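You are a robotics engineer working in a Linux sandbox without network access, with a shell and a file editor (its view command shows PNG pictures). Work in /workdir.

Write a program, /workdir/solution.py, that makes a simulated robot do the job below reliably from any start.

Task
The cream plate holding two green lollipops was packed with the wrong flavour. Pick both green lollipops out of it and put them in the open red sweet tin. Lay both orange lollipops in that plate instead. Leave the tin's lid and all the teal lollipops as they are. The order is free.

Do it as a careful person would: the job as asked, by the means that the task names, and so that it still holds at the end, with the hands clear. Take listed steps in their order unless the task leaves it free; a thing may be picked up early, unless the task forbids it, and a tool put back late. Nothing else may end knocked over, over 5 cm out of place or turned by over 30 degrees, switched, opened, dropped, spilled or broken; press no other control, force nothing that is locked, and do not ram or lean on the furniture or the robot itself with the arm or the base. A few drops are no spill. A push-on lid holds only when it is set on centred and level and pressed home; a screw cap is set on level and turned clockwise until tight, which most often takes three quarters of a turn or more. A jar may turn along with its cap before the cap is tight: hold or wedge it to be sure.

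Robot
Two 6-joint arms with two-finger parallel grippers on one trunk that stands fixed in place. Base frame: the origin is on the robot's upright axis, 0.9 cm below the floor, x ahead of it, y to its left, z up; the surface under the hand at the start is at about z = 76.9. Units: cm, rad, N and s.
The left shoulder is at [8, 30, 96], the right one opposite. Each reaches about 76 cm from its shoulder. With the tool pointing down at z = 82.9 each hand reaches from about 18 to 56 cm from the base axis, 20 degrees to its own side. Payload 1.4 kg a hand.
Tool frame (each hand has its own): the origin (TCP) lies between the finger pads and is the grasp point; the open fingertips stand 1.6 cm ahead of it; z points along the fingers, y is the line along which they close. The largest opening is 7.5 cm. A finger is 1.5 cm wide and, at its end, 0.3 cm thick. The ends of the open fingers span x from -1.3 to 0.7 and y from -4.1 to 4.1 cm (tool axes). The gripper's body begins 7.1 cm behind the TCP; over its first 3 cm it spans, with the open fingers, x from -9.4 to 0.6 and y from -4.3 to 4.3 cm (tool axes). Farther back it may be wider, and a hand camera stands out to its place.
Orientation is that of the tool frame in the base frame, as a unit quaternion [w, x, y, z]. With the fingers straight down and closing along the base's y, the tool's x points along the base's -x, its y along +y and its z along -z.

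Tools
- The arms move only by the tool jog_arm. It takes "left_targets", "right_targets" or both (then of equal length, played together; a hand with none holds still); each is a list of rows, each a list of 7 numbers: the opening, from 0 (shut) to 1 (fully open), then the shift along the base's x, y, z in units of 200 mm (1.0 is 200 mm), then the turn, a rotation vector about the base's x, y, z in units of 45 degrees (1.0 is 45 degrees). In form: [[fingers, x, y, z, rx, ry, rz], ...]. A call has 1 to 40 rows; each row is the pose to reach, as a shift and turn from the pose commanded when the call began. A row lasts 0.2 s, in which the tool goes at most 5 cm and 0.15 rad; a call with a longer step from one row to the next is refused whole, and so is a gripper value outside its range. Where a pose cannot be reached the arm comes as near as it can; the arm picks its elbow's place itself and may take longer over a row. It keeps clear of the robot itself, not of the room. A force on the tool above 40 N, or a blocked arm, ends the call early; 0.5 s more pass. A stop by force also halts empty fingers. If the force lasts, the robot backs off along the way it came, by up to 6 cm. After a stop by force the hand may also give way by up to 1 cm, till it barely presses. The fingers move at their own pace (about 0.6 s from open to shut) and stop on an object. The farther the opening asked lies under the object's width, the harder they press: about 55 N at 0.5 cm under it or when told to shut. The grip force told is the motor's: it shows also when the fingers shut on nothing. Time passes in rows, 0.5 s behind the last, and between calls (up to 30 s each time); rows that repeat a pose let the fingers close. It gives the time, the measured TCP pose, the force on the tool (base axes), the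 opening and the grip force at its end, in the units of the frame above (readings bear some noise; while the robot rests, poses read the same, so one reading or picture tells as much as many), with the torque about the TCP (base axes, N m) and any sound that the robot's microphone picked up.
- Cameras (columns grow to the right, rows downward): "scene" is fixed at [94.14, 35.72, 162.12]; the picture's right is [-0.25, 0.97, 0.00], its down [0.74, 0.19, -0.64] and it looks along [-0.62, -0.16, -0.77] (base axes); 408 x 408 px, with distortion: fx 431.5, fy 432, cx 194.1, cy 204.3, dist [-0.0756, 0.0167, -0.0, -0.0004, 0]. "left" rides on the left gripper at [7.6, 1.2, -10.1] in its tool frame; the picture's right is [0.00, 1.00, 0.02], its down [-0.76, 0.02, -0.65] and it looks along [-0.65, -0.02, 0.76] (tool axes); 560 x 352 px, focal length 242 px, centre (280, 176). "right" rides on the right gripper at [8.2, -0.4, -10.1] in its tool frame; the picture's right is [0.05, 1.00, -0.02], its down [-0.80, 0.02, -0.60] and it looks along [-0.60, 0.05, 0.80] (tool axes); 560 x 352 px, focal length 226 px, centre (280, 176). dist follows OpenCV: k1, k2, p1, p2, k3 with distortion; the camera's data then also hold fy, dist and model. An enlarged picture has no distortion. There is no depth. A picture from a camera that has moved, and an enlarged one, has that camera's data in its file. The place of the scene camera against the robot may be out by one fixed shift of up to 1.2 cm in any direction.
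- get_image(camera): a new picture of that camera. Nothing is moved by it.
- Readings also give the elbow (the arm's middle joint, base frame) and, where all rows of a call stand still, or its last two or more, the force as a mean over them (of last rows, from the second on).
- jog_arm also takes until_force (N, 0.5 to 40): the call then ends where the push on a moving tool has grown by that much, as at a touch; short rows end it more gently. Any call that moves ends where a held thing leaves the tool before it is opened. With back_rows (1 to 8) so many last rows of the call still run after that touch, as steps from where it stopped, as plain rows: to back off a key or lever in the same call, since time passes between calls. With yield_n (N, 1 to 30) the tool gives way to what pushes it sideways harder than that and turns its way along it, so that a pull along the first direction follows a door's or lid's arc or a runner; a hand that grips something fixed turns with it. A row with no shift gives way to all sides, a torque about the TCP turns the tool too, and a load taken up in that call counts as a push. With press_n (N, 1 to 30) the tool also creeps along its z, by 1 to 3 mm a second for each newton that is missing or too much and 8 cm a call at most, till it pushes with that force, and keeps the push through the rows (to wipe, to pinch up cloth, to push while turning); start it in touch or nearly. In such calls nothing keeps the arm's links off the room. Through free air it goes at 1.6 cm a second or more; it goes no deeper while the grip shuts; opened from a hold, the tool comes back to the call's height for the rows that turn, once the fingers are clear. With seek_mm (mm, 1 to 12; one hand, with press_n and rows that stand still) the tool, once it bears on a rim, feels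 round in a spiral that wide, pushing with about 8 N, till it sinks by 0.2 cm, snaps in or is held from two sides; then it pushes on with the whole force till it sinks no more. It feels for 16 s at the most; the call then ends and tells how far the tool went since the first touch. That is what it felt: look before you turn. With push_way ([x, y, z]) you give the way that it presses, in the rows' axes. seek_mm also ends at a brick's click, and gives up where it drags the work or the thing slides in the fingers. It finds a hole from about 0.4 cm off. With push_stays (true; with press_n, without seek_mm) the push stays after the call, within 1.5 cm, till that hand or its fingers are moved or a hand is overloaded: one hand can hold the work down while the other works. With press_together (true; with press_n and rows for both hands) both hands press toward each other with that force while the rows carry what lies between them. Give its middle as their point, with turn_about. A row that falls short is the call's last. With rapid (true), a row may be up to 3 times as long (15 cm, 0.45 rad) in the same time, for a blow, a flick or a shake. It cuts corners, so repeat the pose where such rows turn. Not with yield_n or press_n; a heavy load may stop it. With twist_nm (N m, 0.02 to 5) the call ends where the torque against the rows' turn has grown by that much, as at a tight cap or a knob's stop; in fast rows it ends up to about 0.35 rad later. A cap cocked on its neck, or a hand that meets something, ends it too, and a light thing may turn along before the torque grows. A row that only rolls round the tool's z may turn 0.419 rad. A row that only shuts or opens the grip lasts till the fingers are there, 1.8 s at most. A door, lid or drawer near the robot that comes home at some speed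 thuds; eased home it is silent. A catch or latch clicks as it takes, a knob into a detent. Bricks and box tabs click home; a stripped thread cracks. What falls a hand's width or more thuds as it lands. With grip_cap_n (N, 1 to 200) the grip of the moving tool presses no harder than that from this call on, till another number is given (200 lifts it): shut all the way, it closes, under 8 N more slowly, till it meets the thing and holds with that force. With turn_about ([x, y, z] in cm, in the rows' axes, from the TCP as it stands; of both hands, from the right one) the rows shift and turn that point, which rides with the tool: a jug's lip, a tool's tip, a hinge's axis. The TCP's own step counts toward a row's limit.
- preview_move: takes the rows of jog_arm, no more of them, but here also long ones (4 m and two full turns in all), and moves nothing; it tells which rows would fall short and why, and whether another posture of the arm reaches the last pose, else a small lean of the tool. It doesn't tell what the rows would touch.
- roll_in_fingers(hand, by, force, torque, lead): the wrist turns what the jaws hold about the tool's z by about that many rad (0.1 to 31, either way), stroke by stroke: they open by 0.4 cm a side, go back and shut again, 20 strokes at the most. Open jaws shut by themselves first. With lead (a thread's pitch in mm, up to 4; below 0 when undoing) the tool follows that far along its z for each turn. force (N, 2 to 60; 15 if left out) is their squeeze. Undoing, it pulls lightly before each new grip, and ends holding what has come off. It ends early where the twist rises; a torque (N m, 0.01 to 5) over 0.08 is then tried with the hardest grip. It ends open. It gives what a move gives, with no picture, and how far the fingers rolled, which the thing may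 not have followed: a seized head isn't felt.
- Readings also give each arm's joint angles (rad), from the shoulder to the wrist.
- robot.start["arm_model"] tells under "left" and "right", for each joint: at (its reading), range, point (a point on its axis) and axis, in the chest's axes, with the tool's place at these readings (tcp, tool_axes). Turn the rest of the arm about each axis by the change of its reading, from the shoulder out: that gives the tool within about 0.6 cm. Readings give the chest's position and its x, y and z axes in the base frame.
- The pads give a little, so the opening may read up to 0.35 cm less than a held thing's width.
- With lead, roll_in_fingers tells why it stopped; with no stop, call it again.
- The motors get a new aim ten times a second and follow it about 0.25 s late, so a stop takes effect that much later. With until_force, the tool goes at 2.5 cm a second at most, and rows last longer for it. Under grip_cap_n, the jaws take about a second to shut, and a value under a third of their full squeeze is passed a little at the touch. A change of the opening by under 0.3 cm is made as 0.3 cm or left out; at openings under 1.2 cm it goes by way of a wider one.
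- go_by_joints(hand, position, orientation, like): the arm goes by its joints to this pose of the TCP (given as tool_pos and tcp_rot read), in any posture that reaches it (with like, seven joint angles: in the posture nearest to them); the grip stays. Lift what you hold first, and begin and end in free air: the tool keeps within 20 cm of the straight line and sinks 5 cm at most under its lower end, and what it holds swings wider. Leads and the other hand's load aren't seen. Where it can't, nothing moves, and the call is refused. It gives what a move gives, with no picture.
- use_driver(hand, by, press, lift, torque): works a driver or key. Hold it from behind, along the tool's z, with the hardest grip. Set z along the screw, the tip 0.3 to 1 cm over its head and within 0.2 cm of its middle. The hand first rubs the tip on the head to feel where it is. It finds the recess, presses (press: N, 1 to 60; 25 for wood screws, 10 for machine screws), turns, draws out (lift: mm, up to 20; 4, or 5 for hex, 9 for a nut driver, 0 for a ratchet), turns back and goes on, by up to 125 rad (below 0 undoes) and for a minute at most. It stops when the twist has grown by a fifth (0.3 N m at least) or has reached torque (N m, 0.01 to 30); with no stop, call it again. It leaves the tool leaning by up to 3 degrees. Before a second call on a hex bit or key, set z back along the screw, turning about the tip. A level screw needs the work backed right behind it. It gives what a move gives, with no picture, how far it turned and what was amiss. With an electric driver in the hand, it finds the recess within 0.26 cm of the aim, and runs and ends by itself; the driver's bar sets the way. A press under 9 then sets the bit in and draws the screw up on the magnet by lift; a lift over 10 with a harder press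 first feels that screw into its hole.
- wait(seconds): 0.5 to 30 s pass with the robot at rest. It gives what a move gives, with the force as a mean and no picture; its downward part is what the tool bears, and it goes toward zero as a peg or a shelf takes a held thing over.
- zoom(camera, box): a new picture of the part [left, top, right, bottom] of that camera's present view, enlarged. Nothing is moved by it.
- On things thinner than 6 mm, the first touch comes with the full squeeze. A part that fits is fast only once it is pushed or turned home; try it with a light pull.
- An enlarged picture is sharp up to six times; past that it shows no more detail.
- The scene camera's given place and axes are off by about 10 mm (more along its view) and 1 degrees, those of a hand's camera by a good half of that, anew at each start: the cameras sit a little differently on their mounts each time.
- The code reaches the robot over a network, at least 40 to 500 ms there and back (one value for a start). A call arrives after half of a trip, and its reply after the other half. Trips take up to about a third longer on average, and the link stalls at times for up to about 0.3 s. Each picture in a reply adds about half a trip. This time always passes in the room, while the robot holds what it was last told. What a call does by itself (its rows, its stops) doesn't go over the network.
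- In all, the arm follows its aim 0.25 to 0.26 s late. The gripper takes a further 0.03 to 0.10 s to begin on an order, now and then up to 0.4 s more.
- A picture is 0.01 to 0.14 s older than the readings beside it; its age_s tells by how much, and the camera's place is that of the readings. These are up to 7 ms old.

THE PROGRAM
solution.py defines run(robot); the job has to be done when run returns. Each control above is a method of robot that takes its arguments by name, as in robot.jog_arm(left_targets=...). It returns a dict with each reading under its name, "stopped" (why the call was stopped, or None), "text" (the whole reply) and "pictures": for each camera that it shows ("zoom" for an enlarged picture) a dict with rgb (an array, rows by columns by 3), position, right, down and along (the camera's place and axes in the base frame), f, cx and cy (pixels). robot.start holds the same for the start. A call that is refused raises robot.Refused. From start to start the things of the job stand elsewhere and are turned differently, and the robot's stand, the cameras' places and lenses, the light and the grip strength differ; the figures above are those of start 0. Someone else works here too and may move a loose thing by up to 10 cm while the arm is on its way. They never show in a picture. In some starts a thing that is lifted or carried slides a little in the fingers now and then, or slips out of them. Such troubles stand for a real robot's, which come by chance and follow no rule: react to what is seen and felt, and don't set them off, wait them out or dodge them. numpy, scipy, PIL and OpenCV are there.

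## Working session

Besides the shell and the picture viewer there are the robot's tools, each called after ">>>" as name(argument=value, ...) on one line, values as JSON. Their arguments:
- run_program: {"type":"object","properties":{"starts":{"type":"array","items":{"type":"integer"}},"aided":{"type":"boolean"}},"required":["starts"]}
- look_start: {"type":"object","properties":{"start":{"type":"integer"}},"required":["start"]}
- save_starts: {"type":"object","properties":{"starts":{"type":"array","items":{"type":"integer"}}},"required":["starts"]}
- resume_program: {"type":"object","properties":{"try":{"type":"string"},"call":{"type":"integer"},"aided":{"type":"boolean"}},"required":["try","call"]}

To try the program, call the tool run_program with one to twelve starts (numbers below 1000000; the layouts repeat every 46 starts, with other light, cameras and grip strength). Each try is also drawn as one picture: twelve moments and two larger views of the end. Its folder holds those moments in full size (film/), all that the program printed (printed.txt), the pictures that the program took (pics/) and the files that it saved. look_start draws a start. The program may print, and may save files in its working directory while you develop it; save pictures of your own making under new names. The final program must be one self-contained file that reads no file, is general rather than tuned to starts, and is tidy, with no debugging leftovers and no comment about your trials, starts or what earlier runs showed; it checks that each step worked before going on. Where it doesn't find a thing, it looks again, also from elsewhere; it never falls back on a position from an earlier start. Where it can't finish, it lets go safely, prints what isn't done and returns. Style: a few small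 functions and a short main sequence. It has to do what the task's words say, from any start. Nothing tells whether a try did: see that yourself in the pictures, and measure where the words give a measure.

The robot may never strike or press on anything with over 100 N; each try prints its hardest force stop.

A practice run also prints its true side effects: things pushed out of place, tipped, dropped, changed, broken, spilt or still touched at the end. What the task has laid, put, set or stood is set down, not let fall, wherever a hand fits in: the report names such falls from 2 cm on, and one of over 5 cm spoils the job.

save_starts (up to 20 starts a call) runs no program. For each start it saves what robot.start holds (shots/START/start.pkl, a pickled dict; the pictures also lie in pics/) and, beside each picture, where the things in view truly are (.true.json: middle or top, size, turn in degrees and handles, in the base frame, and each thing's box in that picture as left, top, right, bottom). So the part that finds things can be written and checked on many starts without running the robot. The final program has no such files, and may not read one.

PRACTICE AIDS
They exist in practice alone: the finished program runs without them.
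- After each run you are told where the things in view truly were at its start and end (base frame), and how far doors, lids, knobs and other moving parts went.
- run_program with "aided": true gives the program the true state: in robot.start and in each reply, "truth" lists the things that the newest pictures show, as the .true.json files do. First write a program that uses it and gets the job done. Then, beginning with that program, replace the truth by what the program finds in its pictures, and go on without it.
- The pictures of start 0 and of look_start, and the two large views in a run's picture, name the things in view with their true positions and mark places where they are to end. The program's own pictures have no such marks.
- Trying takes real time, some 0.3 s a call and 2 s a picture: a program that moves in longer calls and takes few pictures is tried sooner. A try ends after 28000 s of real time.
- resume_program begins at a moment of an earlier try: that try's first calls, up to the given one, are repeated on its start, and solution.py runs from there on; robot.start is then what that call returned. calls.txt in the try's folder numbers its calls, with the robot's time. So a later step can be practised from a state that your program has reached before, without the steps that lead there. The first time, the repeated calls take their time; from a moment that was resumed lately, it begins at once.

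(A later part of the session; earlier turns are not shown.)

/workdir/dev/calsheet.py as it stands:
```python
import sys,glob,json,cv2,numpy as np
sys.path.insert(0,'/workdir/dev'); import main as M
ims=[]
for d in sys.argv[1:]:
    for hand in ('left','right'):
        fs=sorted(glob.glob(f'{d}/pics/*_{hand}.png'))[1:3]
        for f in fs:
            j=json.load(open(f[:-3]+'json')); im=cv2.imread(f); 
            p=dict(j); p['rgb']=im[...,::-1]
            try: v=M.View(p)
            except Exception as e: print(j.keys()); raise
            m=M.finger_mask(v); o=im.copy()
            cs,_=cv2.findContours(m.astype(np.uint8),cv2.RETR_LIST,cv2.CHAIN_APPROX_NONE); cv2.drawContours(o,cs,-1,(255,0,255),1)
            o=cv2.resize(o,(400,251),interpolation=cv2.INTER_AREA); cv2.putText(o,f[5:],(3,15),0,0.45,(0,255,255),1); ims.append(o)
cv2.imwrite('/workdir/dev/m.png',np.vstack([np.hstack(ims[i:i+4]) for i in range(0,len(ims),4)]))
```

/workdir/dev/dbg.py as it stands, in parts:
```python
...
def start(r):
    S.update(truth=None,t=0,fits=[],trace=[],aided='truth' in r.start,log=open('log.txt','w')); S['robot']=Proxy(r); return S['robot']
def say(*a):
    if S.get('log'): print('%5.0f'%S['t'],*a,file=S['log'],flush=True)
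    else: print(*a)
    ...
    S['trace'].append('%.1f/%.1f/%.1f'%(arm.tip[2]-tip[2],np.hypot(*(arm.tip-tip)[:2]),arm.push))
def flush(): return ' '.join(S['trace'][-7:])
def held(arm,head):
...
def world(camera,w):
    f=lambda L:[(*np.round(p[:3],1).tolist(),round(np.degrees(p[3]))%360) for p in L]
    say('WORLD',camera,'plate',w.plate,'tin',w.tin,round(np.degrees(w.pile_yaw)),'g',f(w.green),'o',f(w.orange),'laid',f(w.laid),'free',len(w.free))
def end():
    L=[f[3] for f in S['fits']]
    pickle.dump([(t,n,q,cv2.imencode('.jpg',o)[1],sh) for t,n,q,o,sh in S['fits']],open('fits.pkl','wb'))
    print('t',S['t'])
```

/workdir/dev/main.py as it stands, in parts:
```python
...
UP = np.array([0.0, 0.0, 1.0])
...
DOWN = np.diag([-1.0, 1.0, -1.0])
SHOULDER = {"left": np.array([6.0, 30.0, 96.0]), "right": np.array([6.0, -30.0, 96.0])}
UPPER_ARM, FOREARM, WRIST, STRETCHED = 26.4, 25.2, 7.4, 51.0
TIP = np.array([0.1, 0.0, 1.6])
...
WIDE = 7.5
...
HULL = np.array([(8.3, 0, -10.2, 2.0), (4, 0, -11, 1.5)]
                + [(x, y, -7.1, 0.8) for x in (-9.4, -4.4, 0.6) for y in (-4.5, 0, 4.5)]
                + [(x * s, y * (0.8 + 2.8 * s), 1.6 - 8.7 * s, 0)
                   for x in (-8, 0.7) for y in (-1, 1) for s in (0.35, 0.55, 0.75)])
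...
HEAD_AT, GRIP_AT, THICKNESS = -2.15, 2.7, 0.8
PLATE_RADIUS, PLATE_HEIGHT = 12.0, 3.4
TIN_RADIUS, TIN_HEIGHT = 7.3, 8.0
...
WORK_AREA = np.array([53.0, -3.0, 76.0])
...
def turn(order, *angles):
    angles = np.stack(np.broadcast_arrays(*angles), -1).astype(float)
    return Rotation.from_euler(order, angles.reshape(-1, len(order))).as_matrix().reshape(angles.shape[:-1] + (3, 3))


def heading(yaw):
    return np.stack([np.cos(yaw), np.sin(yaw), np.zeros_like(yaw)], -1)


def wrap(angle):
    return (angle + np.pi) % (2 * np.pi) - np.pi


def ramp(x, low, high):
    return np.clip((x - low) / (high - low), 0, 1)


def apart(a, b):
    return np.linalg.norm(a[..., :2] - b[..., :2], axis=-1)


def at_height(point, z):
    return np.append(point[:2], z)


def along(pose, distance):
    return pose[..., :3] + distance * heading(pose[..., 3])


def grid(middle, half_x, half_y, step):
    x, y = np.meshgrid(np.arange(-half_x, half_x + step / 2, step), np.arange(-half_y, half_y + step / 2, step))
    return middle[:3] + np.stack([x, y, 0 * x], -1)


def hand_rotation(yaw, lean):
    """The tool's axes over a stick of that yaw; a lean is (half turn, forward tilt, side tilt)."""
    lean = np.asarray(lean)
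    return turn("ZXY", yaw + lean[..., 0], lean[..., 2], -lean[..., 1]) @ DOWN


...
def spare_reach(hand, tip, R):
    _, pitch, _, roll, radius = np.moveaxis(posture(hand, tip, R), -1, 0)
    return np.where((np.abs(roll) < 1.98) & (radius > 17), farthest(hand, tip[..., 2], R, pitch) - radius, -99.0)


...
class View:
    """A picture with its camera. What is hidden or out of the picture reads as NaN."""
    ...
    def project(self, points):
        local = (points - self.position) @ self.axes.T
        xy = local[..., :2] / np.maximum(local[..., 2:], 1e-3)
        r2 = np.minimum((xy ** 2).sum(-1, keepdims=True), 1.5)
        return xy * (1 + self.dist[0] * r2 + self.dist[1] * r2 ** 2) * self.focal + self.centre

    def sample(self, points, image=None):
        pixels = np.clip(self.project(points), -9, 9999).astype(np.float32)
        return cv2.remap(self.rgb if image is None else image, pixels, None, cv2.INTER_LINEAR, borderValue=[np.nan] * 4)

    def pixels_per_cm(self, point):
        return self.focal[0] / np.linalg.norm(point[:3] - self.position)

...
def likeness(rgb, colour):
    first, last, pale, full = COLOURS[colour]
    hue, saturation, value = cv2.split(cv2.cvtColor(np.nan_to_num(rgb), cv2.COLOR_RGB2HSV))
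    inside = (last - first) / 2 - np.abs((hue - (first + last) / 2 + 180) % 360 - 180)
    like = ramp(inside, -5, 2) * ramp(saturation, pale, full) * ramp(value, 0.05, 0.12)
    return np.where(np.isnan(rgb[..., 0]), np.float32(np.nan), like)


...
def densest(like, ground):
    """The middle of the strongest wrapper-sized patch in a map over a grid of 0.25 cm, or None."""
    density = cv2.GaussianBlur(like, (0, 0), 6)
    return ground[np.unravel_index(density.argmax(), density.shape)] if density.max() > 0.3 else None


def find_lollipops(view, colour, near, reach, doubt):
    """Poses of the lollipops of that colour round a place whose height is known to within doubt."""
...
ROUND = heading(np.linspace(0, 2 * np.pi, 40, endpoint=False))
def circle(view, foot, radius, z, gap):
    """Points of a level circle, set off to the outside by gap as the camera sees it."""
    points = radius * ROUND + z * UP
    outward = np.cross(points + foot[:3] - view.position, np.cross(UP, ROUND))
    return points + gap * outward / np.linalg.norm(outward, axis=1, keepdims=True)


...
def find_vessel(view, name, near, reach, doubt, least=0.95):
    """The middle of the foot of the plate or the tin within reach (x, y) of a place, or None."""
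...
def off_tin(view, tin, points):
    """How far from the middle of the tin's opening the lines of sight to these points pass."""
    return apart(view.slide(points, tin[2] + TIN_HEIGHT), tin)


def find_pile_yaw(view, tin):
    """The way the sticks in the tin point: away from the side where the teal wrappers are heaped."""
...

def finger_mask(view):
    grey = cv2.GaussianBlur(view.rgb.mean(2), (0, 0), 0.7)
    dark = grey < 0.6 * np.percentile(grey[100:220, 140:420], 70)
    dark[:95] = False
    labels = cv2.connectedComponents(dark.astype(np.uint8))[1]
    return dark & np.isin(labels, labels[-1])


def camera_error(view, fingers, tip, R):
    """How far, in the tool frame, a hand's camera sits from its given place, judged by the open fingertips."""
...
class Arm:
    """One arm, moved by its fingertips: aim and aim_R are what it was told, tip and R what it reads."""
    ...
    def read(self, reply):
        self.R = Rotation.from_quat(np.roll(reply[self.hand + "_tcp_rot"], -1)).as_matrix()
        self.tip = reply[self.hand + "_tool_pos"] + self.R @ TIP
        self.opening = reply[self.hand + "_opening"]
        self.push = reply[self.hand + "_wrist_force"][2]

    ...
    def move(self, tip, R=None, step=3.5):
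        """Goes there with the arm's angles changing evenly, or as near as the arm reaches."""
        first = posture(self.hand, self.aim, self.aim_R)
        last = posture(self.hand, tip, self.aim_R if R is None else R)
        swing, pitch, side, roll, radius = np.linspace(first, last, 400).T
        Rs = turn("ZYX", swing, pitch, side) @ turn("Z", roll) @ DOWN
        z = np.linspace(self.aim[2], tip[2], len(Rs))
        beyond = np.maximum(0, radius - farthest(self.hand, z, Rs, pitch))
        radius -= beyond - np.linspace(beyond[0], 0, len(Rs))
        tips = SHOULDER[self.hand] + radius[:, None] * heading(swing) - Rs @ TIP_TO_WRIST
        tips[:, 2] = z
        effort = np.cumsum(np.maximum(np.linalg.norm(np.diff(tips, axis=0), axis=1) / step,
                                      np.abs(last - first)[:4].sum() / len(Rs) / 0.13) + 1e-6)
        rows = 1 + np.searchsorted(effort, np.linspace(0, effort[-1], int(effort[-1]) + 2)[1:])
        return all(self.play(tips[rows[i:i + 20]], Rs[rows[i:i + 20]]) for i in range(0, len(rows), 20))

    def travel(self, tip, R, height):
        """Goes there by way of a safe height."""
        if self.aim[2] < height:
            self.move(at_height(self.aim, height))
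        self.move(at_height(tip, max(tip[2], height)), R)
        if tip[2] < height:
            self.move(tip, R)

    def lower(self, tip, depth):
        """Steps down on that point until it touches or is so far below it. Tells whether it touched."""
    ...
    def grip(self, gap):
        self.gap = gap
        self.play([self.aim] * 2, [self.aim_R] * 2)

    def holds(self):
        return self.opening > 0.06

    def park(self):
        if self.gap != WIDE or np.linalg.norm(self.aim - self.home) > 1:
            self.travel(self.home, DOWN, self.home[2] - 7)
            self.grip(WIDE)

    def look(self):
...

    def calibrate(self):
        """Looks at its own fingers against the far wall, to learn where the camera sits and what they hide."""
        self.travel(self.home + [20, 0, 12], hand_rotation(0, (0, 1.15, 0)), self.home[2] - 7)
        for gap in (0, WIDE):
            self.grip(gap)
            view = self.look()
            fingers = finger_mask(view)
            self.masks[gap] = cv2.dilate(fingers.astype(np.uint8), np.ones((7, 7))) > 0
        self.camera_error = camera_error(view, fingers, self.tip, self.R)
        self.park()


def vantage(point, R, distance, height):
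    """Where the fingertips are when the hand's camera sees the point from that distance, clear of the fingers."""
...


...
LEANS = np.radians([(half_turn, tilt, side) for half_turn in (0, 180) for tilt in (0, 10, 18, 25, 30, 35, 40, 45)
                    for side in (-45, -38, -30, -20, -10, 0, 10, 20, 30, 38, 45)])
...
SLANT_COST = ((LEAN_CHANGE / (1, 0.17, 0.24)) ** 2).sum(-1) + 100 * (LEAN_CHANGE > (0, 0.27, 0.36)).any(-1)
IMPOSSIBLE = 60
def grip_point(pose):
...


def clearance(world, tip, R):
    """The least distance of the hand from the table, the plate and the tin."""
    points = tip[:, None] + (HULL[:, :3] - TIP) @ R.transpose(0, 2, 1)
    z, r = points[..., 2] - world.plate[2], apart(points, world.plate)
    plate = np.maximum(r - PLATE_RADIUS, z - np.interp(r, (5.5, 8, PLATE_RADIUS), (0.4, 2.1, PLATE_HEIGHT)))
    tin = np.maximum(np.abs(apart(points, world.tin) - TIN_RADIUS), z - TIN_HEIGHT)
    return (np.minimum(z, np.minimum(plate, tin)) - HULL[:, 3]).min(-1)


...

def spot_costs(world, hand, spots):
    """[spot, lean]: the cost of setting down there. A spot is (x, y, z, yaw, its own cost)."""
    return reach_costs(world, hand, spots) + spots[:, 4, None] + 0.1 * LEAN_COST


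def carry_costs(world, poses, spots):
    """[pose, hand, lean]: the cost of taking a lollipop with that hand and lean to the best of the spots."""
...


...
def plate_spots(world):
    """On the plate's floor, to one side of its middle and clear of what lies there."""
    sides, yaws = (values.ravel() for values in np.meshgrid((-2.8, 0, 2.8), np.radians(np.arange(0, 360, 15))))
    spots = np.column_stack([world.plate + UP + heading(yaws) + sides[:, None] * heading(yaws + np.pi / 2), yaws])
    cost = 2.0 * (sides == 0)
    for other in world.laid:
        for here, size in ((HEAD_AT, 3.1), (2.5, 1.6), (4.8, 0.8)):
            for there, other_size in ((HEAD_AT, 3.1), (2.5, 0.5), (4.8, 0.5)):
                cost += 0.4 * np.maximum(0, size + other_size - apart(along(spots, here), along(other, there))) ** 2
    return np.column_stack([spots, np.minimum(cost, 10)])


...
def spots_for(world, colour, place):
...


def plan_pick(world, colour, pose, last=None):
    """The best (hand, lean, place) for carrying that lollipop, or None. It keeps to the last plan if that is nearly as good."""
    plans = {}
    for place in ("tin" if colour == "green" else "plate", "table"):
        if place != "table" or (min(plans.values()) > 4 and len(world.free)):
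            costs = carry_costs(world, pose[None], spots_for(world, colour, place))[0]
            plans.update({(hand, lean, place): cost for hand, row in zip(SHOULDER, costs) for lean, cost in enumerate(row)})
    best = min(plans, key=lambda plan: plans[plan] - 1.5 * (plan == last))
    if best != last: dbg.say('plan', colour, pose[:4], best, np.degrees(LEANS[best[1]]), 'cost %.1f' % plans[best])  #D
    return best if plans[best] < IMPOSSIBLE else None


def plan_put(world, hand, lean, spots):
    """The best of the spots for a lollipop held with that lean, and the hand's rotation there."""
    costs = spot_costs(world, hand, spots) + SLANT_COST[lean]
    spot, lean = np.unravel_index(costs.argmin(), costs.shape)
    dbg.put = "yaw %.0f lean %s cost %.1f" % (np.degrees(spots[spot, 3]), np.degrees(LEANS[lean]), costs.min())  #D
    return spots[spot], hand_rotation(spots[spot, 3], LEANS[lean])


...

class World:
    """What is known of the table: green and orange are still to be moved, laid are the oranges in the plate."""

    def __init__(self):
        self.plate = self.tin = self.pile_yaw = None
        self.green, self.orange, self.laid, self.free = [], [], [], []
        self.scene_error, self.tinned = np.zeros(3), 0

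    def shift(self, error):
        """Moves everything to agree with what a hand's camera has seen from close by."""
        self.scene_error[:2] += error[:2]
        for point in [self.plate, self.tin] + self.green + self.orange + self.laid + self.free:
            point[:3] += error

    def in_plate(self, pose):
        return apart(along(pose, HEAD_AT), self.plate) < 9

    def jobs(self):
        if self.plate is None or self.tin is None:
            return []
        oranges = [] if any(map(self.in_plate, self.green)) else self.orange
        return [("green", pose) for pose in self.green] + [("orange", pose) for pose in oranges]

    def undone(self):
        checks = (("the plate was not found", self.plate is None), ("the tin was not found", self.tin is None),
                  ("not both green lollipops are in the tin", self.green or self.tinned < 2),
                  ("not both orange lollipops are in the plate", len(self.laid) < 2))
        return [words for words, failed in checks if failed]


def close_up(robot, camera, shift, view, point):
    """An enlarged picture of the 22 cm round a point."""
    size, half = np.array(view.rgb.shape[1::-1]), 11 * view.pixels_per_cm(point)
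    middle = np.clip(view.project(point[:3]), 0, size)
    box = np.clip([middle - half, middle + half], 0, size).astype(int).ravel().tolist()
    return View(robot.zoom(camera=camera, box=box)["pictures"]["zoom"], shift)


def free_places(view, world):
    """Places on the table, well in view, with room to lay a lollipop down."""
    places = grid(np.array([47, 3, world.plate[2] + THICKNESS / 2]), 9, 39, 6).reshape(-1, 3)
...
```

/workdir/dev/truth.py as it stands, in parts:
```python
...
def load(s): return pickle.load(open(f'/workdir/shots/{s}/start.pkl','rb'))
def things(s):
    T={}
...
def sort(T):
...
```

View /workdir/dev/m.png

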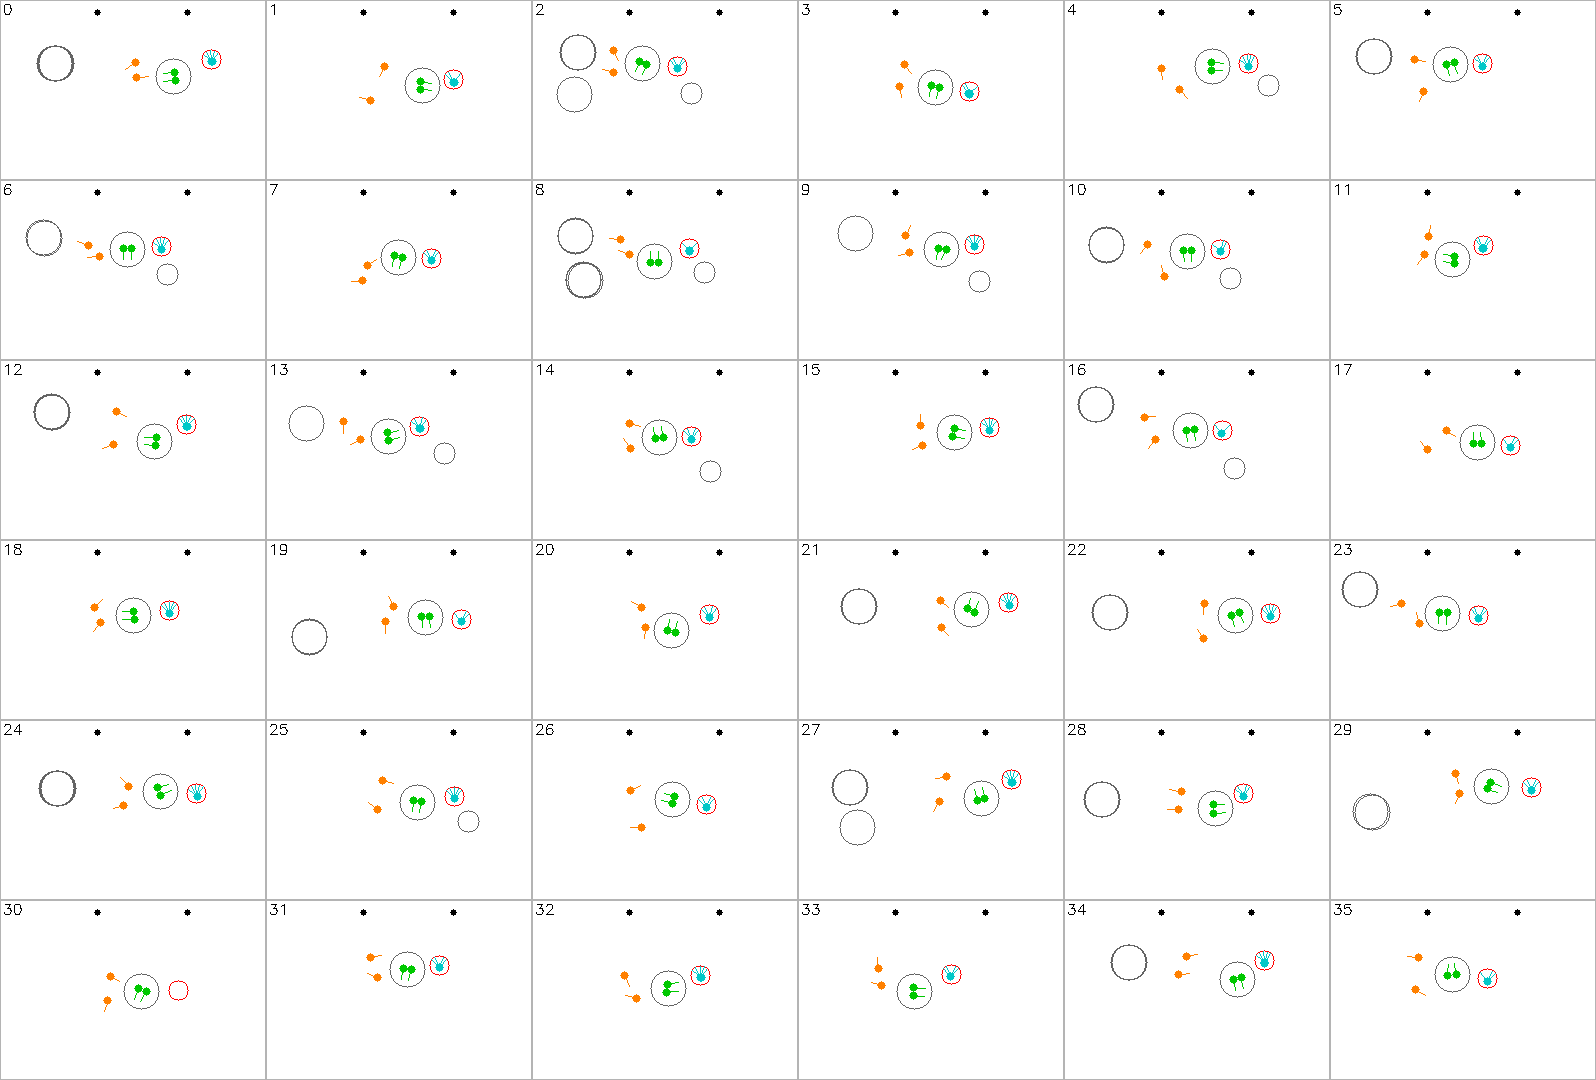

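```bash
cd /workdir; cp dev/main.py dev/main_v1.py; cat > /tmp/edit.py <<'E'
import re
s=open('/workdir/dev/main.py').read()
def rep(a,b,n=1):
    global s
    assert s.count(a)==n,(a,s.count(a))
    s=s.replace(a,b)
rep('''    inside = (last - first) / 2 -''','''    saturation *= 1 + 0.3 * ramp(value, 0.9, 1)  # overexposure pales a colour
    inside = (last - first) / 2 -''')
rep("density.max() > 0.3","density.max() > 0.22")
rep('''def finger_mask(view):
    grey = cv2.GaussianBlur(view.rgb.mean(2), (0, 0), 0.7)
    dark = grey < 0.6 * np.percentile(grey[100:220, 140:420], 70)
    dark[:95] = False
    labels = cv2.connectedComponents(dark.astype(np.uint8))[1]
    return dark & np.isin(labels, labels[-1])
''','''def finger_mask(view, tip):
    """The dark shape that rises from the picture's lower edge to the fingertips."""
    grey = cv2.GaussianBlur(view.rgb.mean(2), (0, 0), 0.7)
    column, row = view.project(tip)
    rows, columns = np.indices(grey.shape)
    wedge = (rows > row - 50) & (np.abs(columns - column) < 130 + np.maximum(rows - row, 0))
    dark = wedge & (grey < 0.55 * np.percentile(grey[wedge & (rows < row + 30)], 70))
    labels = cv2.connectedComponents(dark.astype(np.uint8))[1]
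    return dark & np.isin(labels, labels[-1])
''')
rep("fingers = finger_mask(view)","fingers = finger_mask(view, self.tip)")
rep('''        swing, pitch, side, roll, radius = np.linspace(first, last, 400).T
''','''        last[3] = np.clip(last[3], -ROLL_LIMIT, ROLL_LIMIT)
        swing, pitch, side, roll, radius = np.linspace(first, last, 400).T
''')
rep("UPPER_ARM, FOREARM, WRIST, STRETCHED = 26.4, 25.2, 7.4, 51.0","UPPER_ARM, FOREARM, WRIST, STRETCHED, ROLL_LIMIT = 26.4, 25.2, 7.4, 51.0, 2.03")
rep("(np.abs(roll) < 1.98)","(np.abs(roll) < ROLL_LIMIT - 0.08)")
a=s.index("def clearance(world, tip, R):"); b=s.index("def spot_costs")
s=s[:a]+'''def crowding(world, tip, R):
    """The cost of having the hand near the table, the plate or the tin, or out beyond the things of the job."""
    points = tip[:, None] + (HULL[:, :3] - TIP) @ R.transpose(0, 2, 1)
    z, r = points[..., 2] - world.plate[2], apart(points, world.plate)
    plate = np.maximum(r - PLATE_RADIUS, z - np.interp(r, (5.5, 8, PLATE_RADIUS), (0.4, 2.1, PLATE_HEIGHT)))
    tin = np.maximum(np.abs(apart(points, world.tin) - TIN_RADIUS), z - TIN_HEIGHT)
    room = (np.minimum(z, np.minimum(plate, tin)) - HULL[:, 3]).min(-1)
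    beyond = world.corner[1] - 10 - (points[..., 1] - HULL[:, 3]).min(-1)
    return 1.5 * np.maximum(0, 1.5 - room) ** 2 + 100 * (room < -0.3) + 0.5 * np.maximum(0, beyond)


def reach_costs(world, hand, poses):
    """[pose, lean]: the cost of having the hand at a lollipop's stick, and of lifting it out from there."""
    R = hand_rotation(poses[:, 3, None], LEANS)
    tip = np.broadcast_to(grip_point(poses)[:, None], R.shape[:-1])
    in_tin = apart(tip, world.tin) < TIN_RADIUS
    spare = np.minimum(spare_reach(hand, tip, R), spare_reach(hand, tip + (1.5 + 4 * in_tin[..., None]) * UP, R))
    blind = in_tin & (LEANS[:, 0] == 0)  # without the half turn the wrapper hides the tin from the camera
    cost, within = np.full(spare.shape, 100.0), (spare > 0) & ~blind
    cost[within] = 0.15 * np.maximum(0, 2.5 - spare[within]) ** 2 + crowding(world, tip[within], R[within])
    return cost


'''+s[b:]
rep("for other in world.laid:","for other in filter(world.in_plate, world.orange):")
rep('''            plans.update({(hand, lean, place): cost for hand, row in zip(SHOULDER, costs) for lean, cost in enumerate(row)})
''','''            for hand, row in zip(SHOULDER, costs):
                row += sum(1.5 * (SLANT_COST[lean] < 2) for other, lean in world.tried if other == hand)
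                plans.update({(hand, lean, place): cost for lean, cost in enumerate(row)})
''')
rep('''    """The best of the spots for a lollipop held with that lean, and the hand's rotation there."""''','''    """The best of the spots for a lollipop held with that lean and the hand's rotation there, or None."""''')
rep('''    return spots[spot], hand_rotation(spots[spot, 3], LEANS[lean])''','''    return (spots[spot], hand_rotation(spots[spot, 3], LEANS[lean])) if costs.min() < IMPOSSIBLE else None''')
a=s.index("class World:"); 
s=s[:a]+'''class World:
    """What is known of the table. The greens are those outside the tin; corner is the least x and y of the things."""

    def __init__(self):
        self.plate = self.tin = self.pile_yaw = self.corner = None
        self.green, self.orange, self.free, self.tried = [], [], [], []
        self.scene_error, self.tinned = np.zeros(3), 0

    def shift(self, error):
        """Moves everything to agree with what a hand's camera has seen, unless a thing itself must have moved."""
        if apart(self.scene_error, -error) < 5.5:
            for point in [self.scene_error, self.plate, self.tin] + self.green + self.orange + self.free:
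                point[:3] += error

    def in_plate(self, pose):
        return apart(along(pose, HEAD_AT), self.plate) < 9

    def all_found(self):
        return self.corner is not None and len(self.green) + self.tinned >= 2 and len(self.orange) >= 2

    def jobs(self):
        oranges = [] if any(map(self.in_plate, self.green)) else self.orange
        return [("green", pose) for pose in self.green] + [("orange", pose) for pose in oranges if not self.in_plate(pose)]

    def undone(self):
        checks = (("the plate was not found", self.plate is None), ("the tin was not found", self.tin is None),
                  ("not both green lollipops are in the tin", self.green or self.tinned < 2),
                  ("not both orange lollipops are in the plate", sum(map(self.in_plate, self.orange)) < 2))
        return [words for words, failed in checks if failed]


def close_up(robot, camera, shift, view, point):
    """An enlarged picture of the 22 cm round a point."""
    size, half = np.array(view.rgb.shape[1::-1]), 11 * view.pixels_per_cm(point)
    middle = np.clip(view.project(point[:3]), 0, size)
    box = np.clip([middle - half, middle + half], 0, size).astype(int).ravel().tolist()
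    return View(robot.zoom(camera=camera, box=box)["pictures"]["zoom"], shift)


def free_places(view, world):
    """Places on the table, among the things of the job and well in view, with room to lay a lollipop down."""
    places = grid(np.array([46, 3, world.plate[2] + THICKNESS / 2]), 10, 40, 5).reshape(-1, 3)
    rgb = view.sample(places[:, None] + np.concatenate([radius * ROUND for radius in (2, 4, 6, 8)]))
    taken = sum(likeness(rgb, colour) > 0.7 for colour in ("red", "orange", "green")) + np.isnan(rgb[..., 0])
    return list(places[(taken.mean(1) < 0.02) & (places[:, :2] > world.corner - (5, 2)).all(1)
                       & (apart(places, world.plate) > PLATE_RADIUS + 7) & (apart(places, world.tin) > TIN_RADIUS + 8)
                       & (off_tin(view, world.tin, places) > TIN_RADIUS + 5)])


def look_over(robot, camera, world):
    """Adds to the world what one camera sees on the table."""
    shift, doubt = (world.scene_error, 0.2) if camera == "scene" else (0.0, 1.0)
    view = View(robot.get_image(camera=camera)["pictures"][camera], shift)
    area = WORK_AREA + shift
    for name in ("plate", "tin"):
        if camera == "scene" or getattr(world, name) is None:
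            foot = find_vessel(view, name, area, (22, 56), doubt)
            setattr(world, name, getattr(world, name) if foot is None else foot)
    if world.plate is None or world.tin is None:
        return
    ground = grid(at_height(area, world.plate[2] + THICKNESS), 29, 60, 0.25)
    for colour, poses, count in (("green", world.green, 2 - world.tinned), ("orange", world.orange, 2)):
        like = np.nan_to_num(likeness(view.sample(ground), colour)) * (off_tin(view, world.tin, ground) > TIN_RADIUS)
        while len(poses) < 2 and (head := densest(like, ground)) is not None:
            least = 3 if camera == "scene" else 4.5
            for pose in find_lollipops(close_up(robot, camera, shift, view, head), colour, head, 8, doubt):
                if off_tin(view, world.tin, along(pose, HEAD_AT)) > TIN_RADIUS and \\
                        all(apart(along(pose, HEAD_AT), along(other, HEAD_AT)) > least for other in poses):
                    poses.append(pose)
            like[apart(ground, head) < 7] = 0
    if world.corner is None:
        world.corner = np.min([thing[:2] for thing in [world.plate, world.tin] + world.orange], 0)
        world.pile_yaw = find_pile_yaw(close_up(robot, camera, shift, view, world.tin + 4 * UP), world.tin)
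    world.free = world.free or free_places(view, world)
    dbg.world(camera, world)  #D


def survey(robot, arms, world):
    """Looks over the table with the hands out of the way; where something is missing, with the hands' cameras too."""
    for arm in arms.values():
        arm.park()
    world.green, world.orange, world.free = [], [], []
    look_over(robot, "scene", world)
    for arm, ahead in [(arm, ahead) for ahead in (0, 16) for arm in arms.values()]:
        if world.all_found():
            break
        arm.move(arm.home * [1, 0.6, 1] + [ahead, 0, 0])
        look_over(robot, arm.hand, world)
        arm.park()


# ---------------------------------------------------------------- carrying

def sight(arm, world, colour, pose):
    """That lollipop as the hand's camera sees it now, or None."""
    seen = find_lollipops(arm.look(), colour, pose, 13, 2.0)
    seen = [other for other in seen if apart(other, world.tin) > TIN_RADIUS and (colour == "green" or not world.in_plate(other))]
    return min(seen, key=lambda other: apart(other, pose), default=None)


def approach(arms, world, colour, pose):
    """Brings a hand over the lollipop, looking and planning anew until both agree. Gives the plan and the pose, or None."""
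    plan, close, pose = plan_pick(world, colour, pose), False, pose.copy()
    for _ in range(6):
        if plan is None:
            return None, None
        arm, R = arms[plan[0]], hand_rotation(pose[3], LEANS[plan[1]])
        low_finger = WIDE / 2 * abs(R[2, 1])
        if close:
            arm.move(vantage(pose, R, 17, 3 + low_finger), R)
        else:
            for other in arms.values():
                if other is not arm:
                    other.park()
            arm.travel(vantage(pose, R, 24, 9 + low_finger), R, world.plate[2] + 15)
        seen = sight(arm, world, colour, pose)
        if seen is None:
            break
        error = seen[:3] - pose[:3]
        dbg.say('  seen', 'close' if close else 'far', error, np.degrees([wrap(seen[3] - pose[3]), *seen[4:]]).round())  #D
        if world.in_plate(pose):
            world.shift(error)
        last, plan = plan, plan_pick(world, colour, seen, plan)
        steady = plan == last and abs(wrap(seen[3] - pose[3])) < 0.3
        if steady and close and np.linalg.norm(error) < 2:
            return plan, seen
        pose, close = seen, steady and (not close or np.linalg.norm(error) < 4)
    return plan, None


def take(arm, pose, lean):
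    """Pinches the stick with the fingertips on the surface and lifts it. Gives the wrapper's middle in the hand, or None."""
    R = hand_rotation(pose[3], LEANS[lean])
    point, arm.gap = grip_point(pose), 2.6
    low_finger = arm.gap / 2 * abs(R[2, 1])
    arm.move(point + (3.5 + low_finger) * UP, R)
    arm.lower(point + low_finger * UP, 1.0)
    arm.gap = 0
    arm.move(arm.aim - (0.2 + low_finger) * UP)
    arm.grip(0)
    dbg.say('  shut', (arm.tip - point) @ turn('Z', pose[3]), 'F', arm.push, dbg.flush())  #D
    stick = heading(pose[3])
    head = ((along(pose, HEAD_AT) - arm.tip) @ stick * stick + THICKNESS / 2 * UP) @ arm.R
    arm.move(at_height(arm.aim, point[2] + 4), step=2)
    dbg.say('  lifted', arm.opening, dbg.held(arm, head))  #D
    return head if arm.holds() else None


def has_moved(robot, world, place):
    """Looks whether someone has moved the plate or the tin since the survey, and follows it if so."""
    view = View(robot.get_image(camera="scene")["pictures"]["scene"], world.scene_error)
    foot = getattr(world, place)
    seen = find_vessel(view, place, foot, (12, 12), 0.2, least=0.85)
    dbg.say('  scene', place, None if seen is None else seen - foot, dbg.quality())  #D
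    if seen is None or apart(seen, foot) < 2:
        return False
    for point in [pose for pose in world.orange if place == "plate" and world.in_plate(pose)] + [foot]:
        point[:3] += seen - foot
    return True


def hover(arm, world, colour, lean, place, head):
    """Brings the lollipop over its spot, looking and planning anew until both agree. Gives the spot and the rotation, or None."""
    for _ in range(5):
        put = plan_put(world, arm.hand, lean, spots_for(world, colour, place))
        if put is None or not arm.holds():
            break
        (spot, R), height = put, world.plate[2] + 15
        arm.travel(at_height(along(spot, HEAD_AT) - R @ head, height), R, height)
        if place != "table" and has_moved(arm.robot, world, place):
            continue
        if place != "tin":
            return put
        seen = find_vessel(arm.look(), "tin", world.tin, (7, 7), 1.5)
        dbg.say('  aim', None if seen is None else seen - world.tin, dbg.quality())  #D
        if seen is None:
            break
        error = seen - world.tin
        world.shift(error)
        world.tin[:], spot[:3] = seen, spot[:3] + error
        if np.linalg.norm(error) < 1.5:
            return put
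    return None


def set_down(arm, world, spot, R, head):
    """Lays the lollipop on that spot and lets go. Tells whether it was still in the hand by then."""
    in_tin = apart(spot, world.tin) < TIN_RADIUS
    tip = along(spot, HEAD_AT) - R @ head
    arm.travel(at_height(tip, world.plate[2] + (11 if in_tin else 6)), R, world.plate[2] + 13)
    if in_tin:
        seen = find_vessel(arm.look(), "tin", world.tin, (2, 2), 0.8)
        dbg.say('  again', None if seen is None else seen - world.tin, dbg.quality())  #D
        if seen is None:
            return False
        tip += seen - world.tin
    else:
        tip[2] = max(tip[2], grip_point(spot)[2])
    if not arm.holds():
        return False
    dbg.say('  over', dbg.put, dbg.held(arm, head))  #D
    if arm.lower(tip, -0.25 if in_tin else 6):
        arm.move(arm.aim + 0.5 * UP)
    dbg.say('  down', arm.tip - tip, arm.opening, dbg.flush(), dbg.held(arm, head))  #D
    held = arm.holds()
    arm.grip(1.6)
    arm.move(at_height(arm.aim, world.plate[2] + 12), step=2)
    return held


def carry(arms, world, colour, pose):
    """Takes one lollipop to where it belongs, or to the table for a better grip, or else back. Tells whether that worked."""
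    plan, pose = approach(arms, world, colour, pose)
    if plan is None:
        return False
    hand, lean, place = plan
    world.tried.append((hand, lean))
    arm = arms[hand]
    head = None if pose is None else take(arm, pose, lean)
    if head is None:
        return False
    put = hover(arm, world, colour, lean, place, head)
    done = put is not None and set_down(arm, world, *put, head)
    if not done and arm.gap == 0 and arm.holds():
        set_down(arm, world, pose, hand_rotation(pose[3], LEANS[lean]), head)
    elif place == "tin" and apart(arm.tip, world.tin) < TIN_RADIUS:
        world.tinned += 1
    return done


def run(robot):
    robot = dbg.start(robot)  #D
    arms, world = {hand: Arm(robot, hand) for hand in SHOULDER}, World()
    for arm in arms.values():
        arm.calibrate()
    survey(robot, arms, world)
    misses = 0
    for _ in range(20):
        jobs = world.jobs()
        if not jobs or misses > 5:
            break
        if carry(arms, world, *jobs[misses % len(jobs)]):
            misses, world.tried = 0, []
        else:
            misses += 1
            dbg.say('MISS', misses)  #D
        survey(robot, arms, world)
    print("Not done: " + "; ".join(world.undone()) + "." if world.undone() else "Done.")
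    dbg.end()  #D
'''
s=s.replace('for colour, poses, count in (("green", world.green, 2 - world.tinned), ("orange", world.orange, 2)):','for colour, poses in (("green", world.green), ("orange", world.orange)):')
open('/workdir/dev/main.py','w').write(s)
d=open('/workdir/dev/dbg.py').read()
d=d.replace("'laid',f(w.laid),","").replace("def flush()","def quality(): return 'q %.2f'%S['fits'][-1][2]\ndef flush()")
open('/workdir/dev/dbg.py','w').write(d)
E
python3 /tmp/edit.py && sed -i 's/m=M.finger_mask(v)/m=M.finger_mask(v,tip)/' dev/calsheet.py && python3 - <<'E'
s=open('/workdir/dev/calsheet.py').read()
s=s.replace("            m=M.finger_mask","""            j0=json.load(open(f'{d}/pics/000_{hand}.json')); A0=np.array([j0['right'],j0['down'],j0['along']]); 
            R=v.axes.T@A0@M.DOWN; tip0=np.array([39.73,30.1 if hand=='left' else -30,88.5])+M.DOWN@M.TIP; tip=v.position+v.axes.T@A0@(tip0-j0['position'])
            m=M.finger_mask""").replace("o=im.copy()","o=im.copy(); print(f,M.camera_error(v,m,tip,R)) if f==fs[1] else 0")
open('/workdir/dev/calsheet.py','w').write(s)
E
python3 dev/calsheet.py runs/011_start6 runs/011_start14 runs/011_start30 runs/011_start34 | grep -v "^camera"
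cat > dev/t12.py <<'E'
import sys,numpy as np,time
sys.path.insert(0,'/workdir/dev'); import truth, main as M, dbg
dbg.say=lambda *a:None
for s in range(36):
    S=truth.sort(truth.things(s)); st=truth.load(s); w=M.World()
    P=lambda t:np.array([*t['centre'],np.radians(t['yaw']),0,0])
    w.plate=M.at_height(np.array(S['plate']['centre']),S['table']); w.tin=M.at_height(np.array(S['tin']['centre']),S['table']); w.pile_yaw=np.pi
    w.green=[P(t) for t in S['green']]; w.orange=[P(t) for t in S['orange']]
    w.corner=np.min([t[:2] for t in [w.plate,w.tin]+w.orange],0)
    w.free=M.free_places(M.View(st['pictures']['scene']),w); line=f'{s:2d} free {len(w.free):2d}'
    for c,L in (('green',w.green),('orange',w.orange)):
        for p in L:
            pl=M.plan_pick(w,c,p)
            if pl is None: line+=' | NONE'; continue
            sp=M.spots_for(w,c,pl[2]); cost=M.carry_costs(w,p[None],sp)[0][['left','right'].index(pl[0]),pl[1]]; put=M.plan_put(w,pl[0],pl[1],sp)
            line+=' | %s %s %s %.1f'%(pl[0][0],'/'.join('%d'%round(x) for x in np.degrees(M.LEANS[pl[1]])),pl[2] if pl[2]!='table' else 'T(%d,%d)'%tuple(put[0][:2]),cost)
    print(line)
E
python3 dev/t12.py
```

```text
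runs/011_start6/pics/006_left.png [0. 0. 0.]
runs/011_start6/pics/014_right.png [0. 0. 0.]
runs/011_start14/pics/007_left.png [ 0.49 -0.81  0.18]
runs/011_start14/pics/017_right.png [ 0.07  0.54 -0.02]
runs/011_start30/pics/006_left.png [0. 0. 0.]
runs/011_start30/pics/015_right.png [0. 0. 0.]
runs/011_start34/pics/007_left.png [0. 0. 0.]
runs/011_start34/pics/017_right.png [-0.94  0.16  0.41]
 0 free  2 | l 180/0/0 tin 0.0 | l 180/0/0 tin 0.0 | l 0/25/0 plate 1.0 | l 180/10/10 plate 0.4
 1 free  4 | l 180/0/10 tin 0.3 | l 180/0/20 tin 1.0 | r 0/10/10 plate 1.7 | r 0/10/20 plate 2.4
 2 free  3 | r 0/10/-10 T(36,23) 3.9 | r 0/0/-10 T(41,18) 3.7 | r 0/0/0 plate 0.0 | r 0/18/10 plate 0.8
 3 free 16 | r 0/30/20 T(41,-12) 6.6 | r 0/30/10 T(41,-12) 5.2 | r 0/10/-10 plate 0.4 | r 0/25/-10 plate 1.3
 4 free  4 | l 180/0/0 tin 0.0 | l 180/0/0 tin 0.0 | r 0/0/0 plate 0.0 | r 0/25/-10 plate 1.5
 5 free 20 | r 0/0/0 T(51,-37) 2.8 | r 0/0/0 T(51,-37) 2.8 | r 0/0/0 plate 0.0 | r 0/30/0 plate 1.7
 6 free  8 | l 0/25/-10 T(41,28) 3.8 | l 0/25/-20 T(46,28) 4.8 | r 0/18/10 plate 0.8 | r 0/0/0 plate 0.0
 7 free  4 | l 0/30/-10 T(51,38) 4.9 | l 0/30/-20 T(51,38) 6.2 | r 180/10/0 plate 0.1 | r 0/18/20 plate 2.6
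 8 free 15 | r 180/18/10 tin 0.8 | r 180/18/10 tin 0.8 | r 0/18/0 plate 0.6 | r 0/0/0 plate 0.0
 9 free  0 | NONE | NONE | r 180/0/0 plate 0.0 | r 0/18/0 plate 0.8
10 free  5 | r 0/10/0 T(51,-32) 3.3 | r 0/10/0 T(51,-32) 3.3 | r 0/10/-10 plate 0.3 | r 180/18/0 plate 0.5
11 free 14 | r 180/18/0 tin 0.5 | r 180/10/10 tin 0.4 | r 180/0/0 plate 0.0 | r 0/10/0 plate 0.3
12 free  6 | l 180/0/-10 tin 0.5 | l 0/10/10 T(36,-2) 2.8 | l 180/10/10 plate 0.3 | r 0/25/10 plate 2.0
13 free  2 | r 180/0/10 tin 0.8 | r 180/0/10 tin 0.8 | r 0/0/0 plate 0.0 | r 0/10/0 plate 0.1
14 free  0 | l 180/18/-20 tin 1.8 | l 180/18/-10 tin 0.7 | r 180/0/0 plate 0.0 | r 180/10/0 plate 0.1
15 free  0 | l 180/0/0 tin 0.0 | l 180/0/0 tin 0.0 | r 180/0/-10 plate 0.3 | r 0/25/10 plate 1.5
16 free  7 | r 0/10/0 T(36,-32) 3.8 | r 0/10/0 T(36,-32) 3.8 | r 0/0/0 plate 0.0 | r 0/10/10 plate 0.3
17 free  3 | l 180/18/0 tin 0.6 | l 180/10/0 tin 0.3 | r 0/10/10 plate 0.6 | r 180/10/-10 plate 0.6
18 free  5 | r 180/25/0 tin 4.1 | r 180/18/10 tin 3.1 | r 180/0/0 plate 0.0 | r 0/18/0 plate 0.5
19 free  1 | l 0/18/20 T(56,-7) 8.5 | l 0/18/-20 T(56,-7) 8.7 | l 0/0/10 plate 0.2 | r 0/18/10 plate 1.4
20 free  6 | l 180/25/-10 tin 2.1 | l 180/25/-10 tin 1.5 | r 180/0/-10 plate 0.8 | r 0/25/10 plate 1.9
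21 free  1 | l 180/0/0 tin 0.0 | l 180/0/0 tin 0.0 | l 180/0/0 plate 0.0 | l 180/0/20 plate 1.3
22 free  0 | NONE | NONE | l 0/10/-10 plate 0.3 | r 180/30/-10 plate 3.1
23 free 13 | r 0/10/0 T(41,-37) 3.3 | r 0/10/0 T(41,-37) 3.3 | r 0/18/-10 plate 0.8 | r 180/0/0 plate 0.0
24 free  0 | l 180/0/0 tin 0.0 | l 180/0/0 tin 0.0 | l 180/0/-10 plate 0.3 | r 0/25/10 plate 1.4
25 free  0 | NONE | NONE | r 0/0/-10 plate 0.6 | r 180/0/-20 plate 0.9
26 free  4 | l 180/0/-20 tin 1.4 | l 180/10/-10 tin 0.7 | r 0/0/0 plate 0.1 | r 180/0/-38 plate 4.7
27 free  0 | l 180/0/0 tin 0.0 | l 180/0/0 tin 0.0 | l 0/0/0 plate 0.0 | l 0/35/0 plate 3.0
28 free  2 | l 180/0/10 tin 0.7 | l 180/0/30 tin 3.2 | r 0/10/10 plate 1.6 | r 0/18/10 plate 2.0
29 free  0 | l 180/0/0 tin 0.0 | l 180/0/0 tin 0.0 | l 180/0/0 plate 0.1 | r 0/10/10 plate 0.3
30 free  0 | NONE | NONE | r 0/10/-10 plate 1.2 | r 0/35/20 plate 6.1
31 free  5 | l 0/18/0 T(46,38) 3.0 | l 0/18/-10 T(46,38) 3.3 | r 0/0/0 plate 0.0 | r 180/0/-10 plate 0.4
32 free  3 | l 180/10/20 tin 3.5 | r 180/0/30 tin 5.9 | r 0/10/-10 plate 0.5 | r 0/0/20 plate 0.9
33 free 24 | r 180/0/10 tin 1.9 | r 180/10/20 tin 1.7 | r 180/0/-10 plate 0.2 | r 0/18/10 plate 0.7
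34 free 13 | l 0/10/-10 T(36,-2) 2.8 | l 0/18/0 T(36,-2) 3.0 | l 180/10/0 plate 0.1 | l 180/25/20 plate 2.4
35 free 14 | r 180/18/10 tin 2.3 | l 180/18/-10 tin 0.9 | r 0/18/0 plate 0.6 | r 0/18/-10 plate 0.7
```

```bash
cd /workdir; cat > dev/t13.py <<'E'
import sys,numpy as np,time,cv2
sys.path.insert(0,'/workdir/dev'); import truth, main as M, dbg
dbg.say=lambda *a:None
ims=[]
for s in eval(sys.argv[1]):
    S=truth.sort(truth.things(s)); st=truth.load(s); w=M.World()
    P=lambda t:np.array([*t['centre'],np.radians(t['yaw']),0,0])
    w.plate=M.at_height(np.array(S['plate']['centre']),S['table']); w.tin=M.at_height(np.array(S['tin']['centre']),S['table']); w.pile_yaw=np.pi
    w.green=[P(t) for t in S['green']]; w.orange=[P(t) for t in S['orange']]
    w.corner=np.min([t[:2] for t in [w.plate,w.tin]+w.orange],0)
    v=M.View(st['pictures']['scene']); w.free=M.free_places(v,w)
    g=M.grid(np.array([50,0,w.plate[2]]),30,66,0.25).transpose(1,0,2); rgb=v.sample(np.ascontiguousarray(g)); im=(np.nan_to_num(rgb)*255).astype(np.uint8)[...,::-1].copy()
    im[M.likeness(rgb,'red')>0.7]=(255,0,255); im[M.likeness(rgb,'orange')>0.7]=(0,255,255)
    for p in w.free: cv2.circle(im,(int((p[1]+66)*4),int((p[0]-20)*4)),4,(0,255,0),-1)
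    cv2.putText(im,str(s),(2,14),0,.5,(0,255,0),2); ims.append(im)
cv2.imwrite('dev/m.png',np.vstack([np.hstack(ims[i:i+3]) for i in range(0,len(ims),3)]))
E
python3 dev/t13.py '[9,22,25,30,14,15,24,27,29,19,0,2]'
```

```text
(no output)
```

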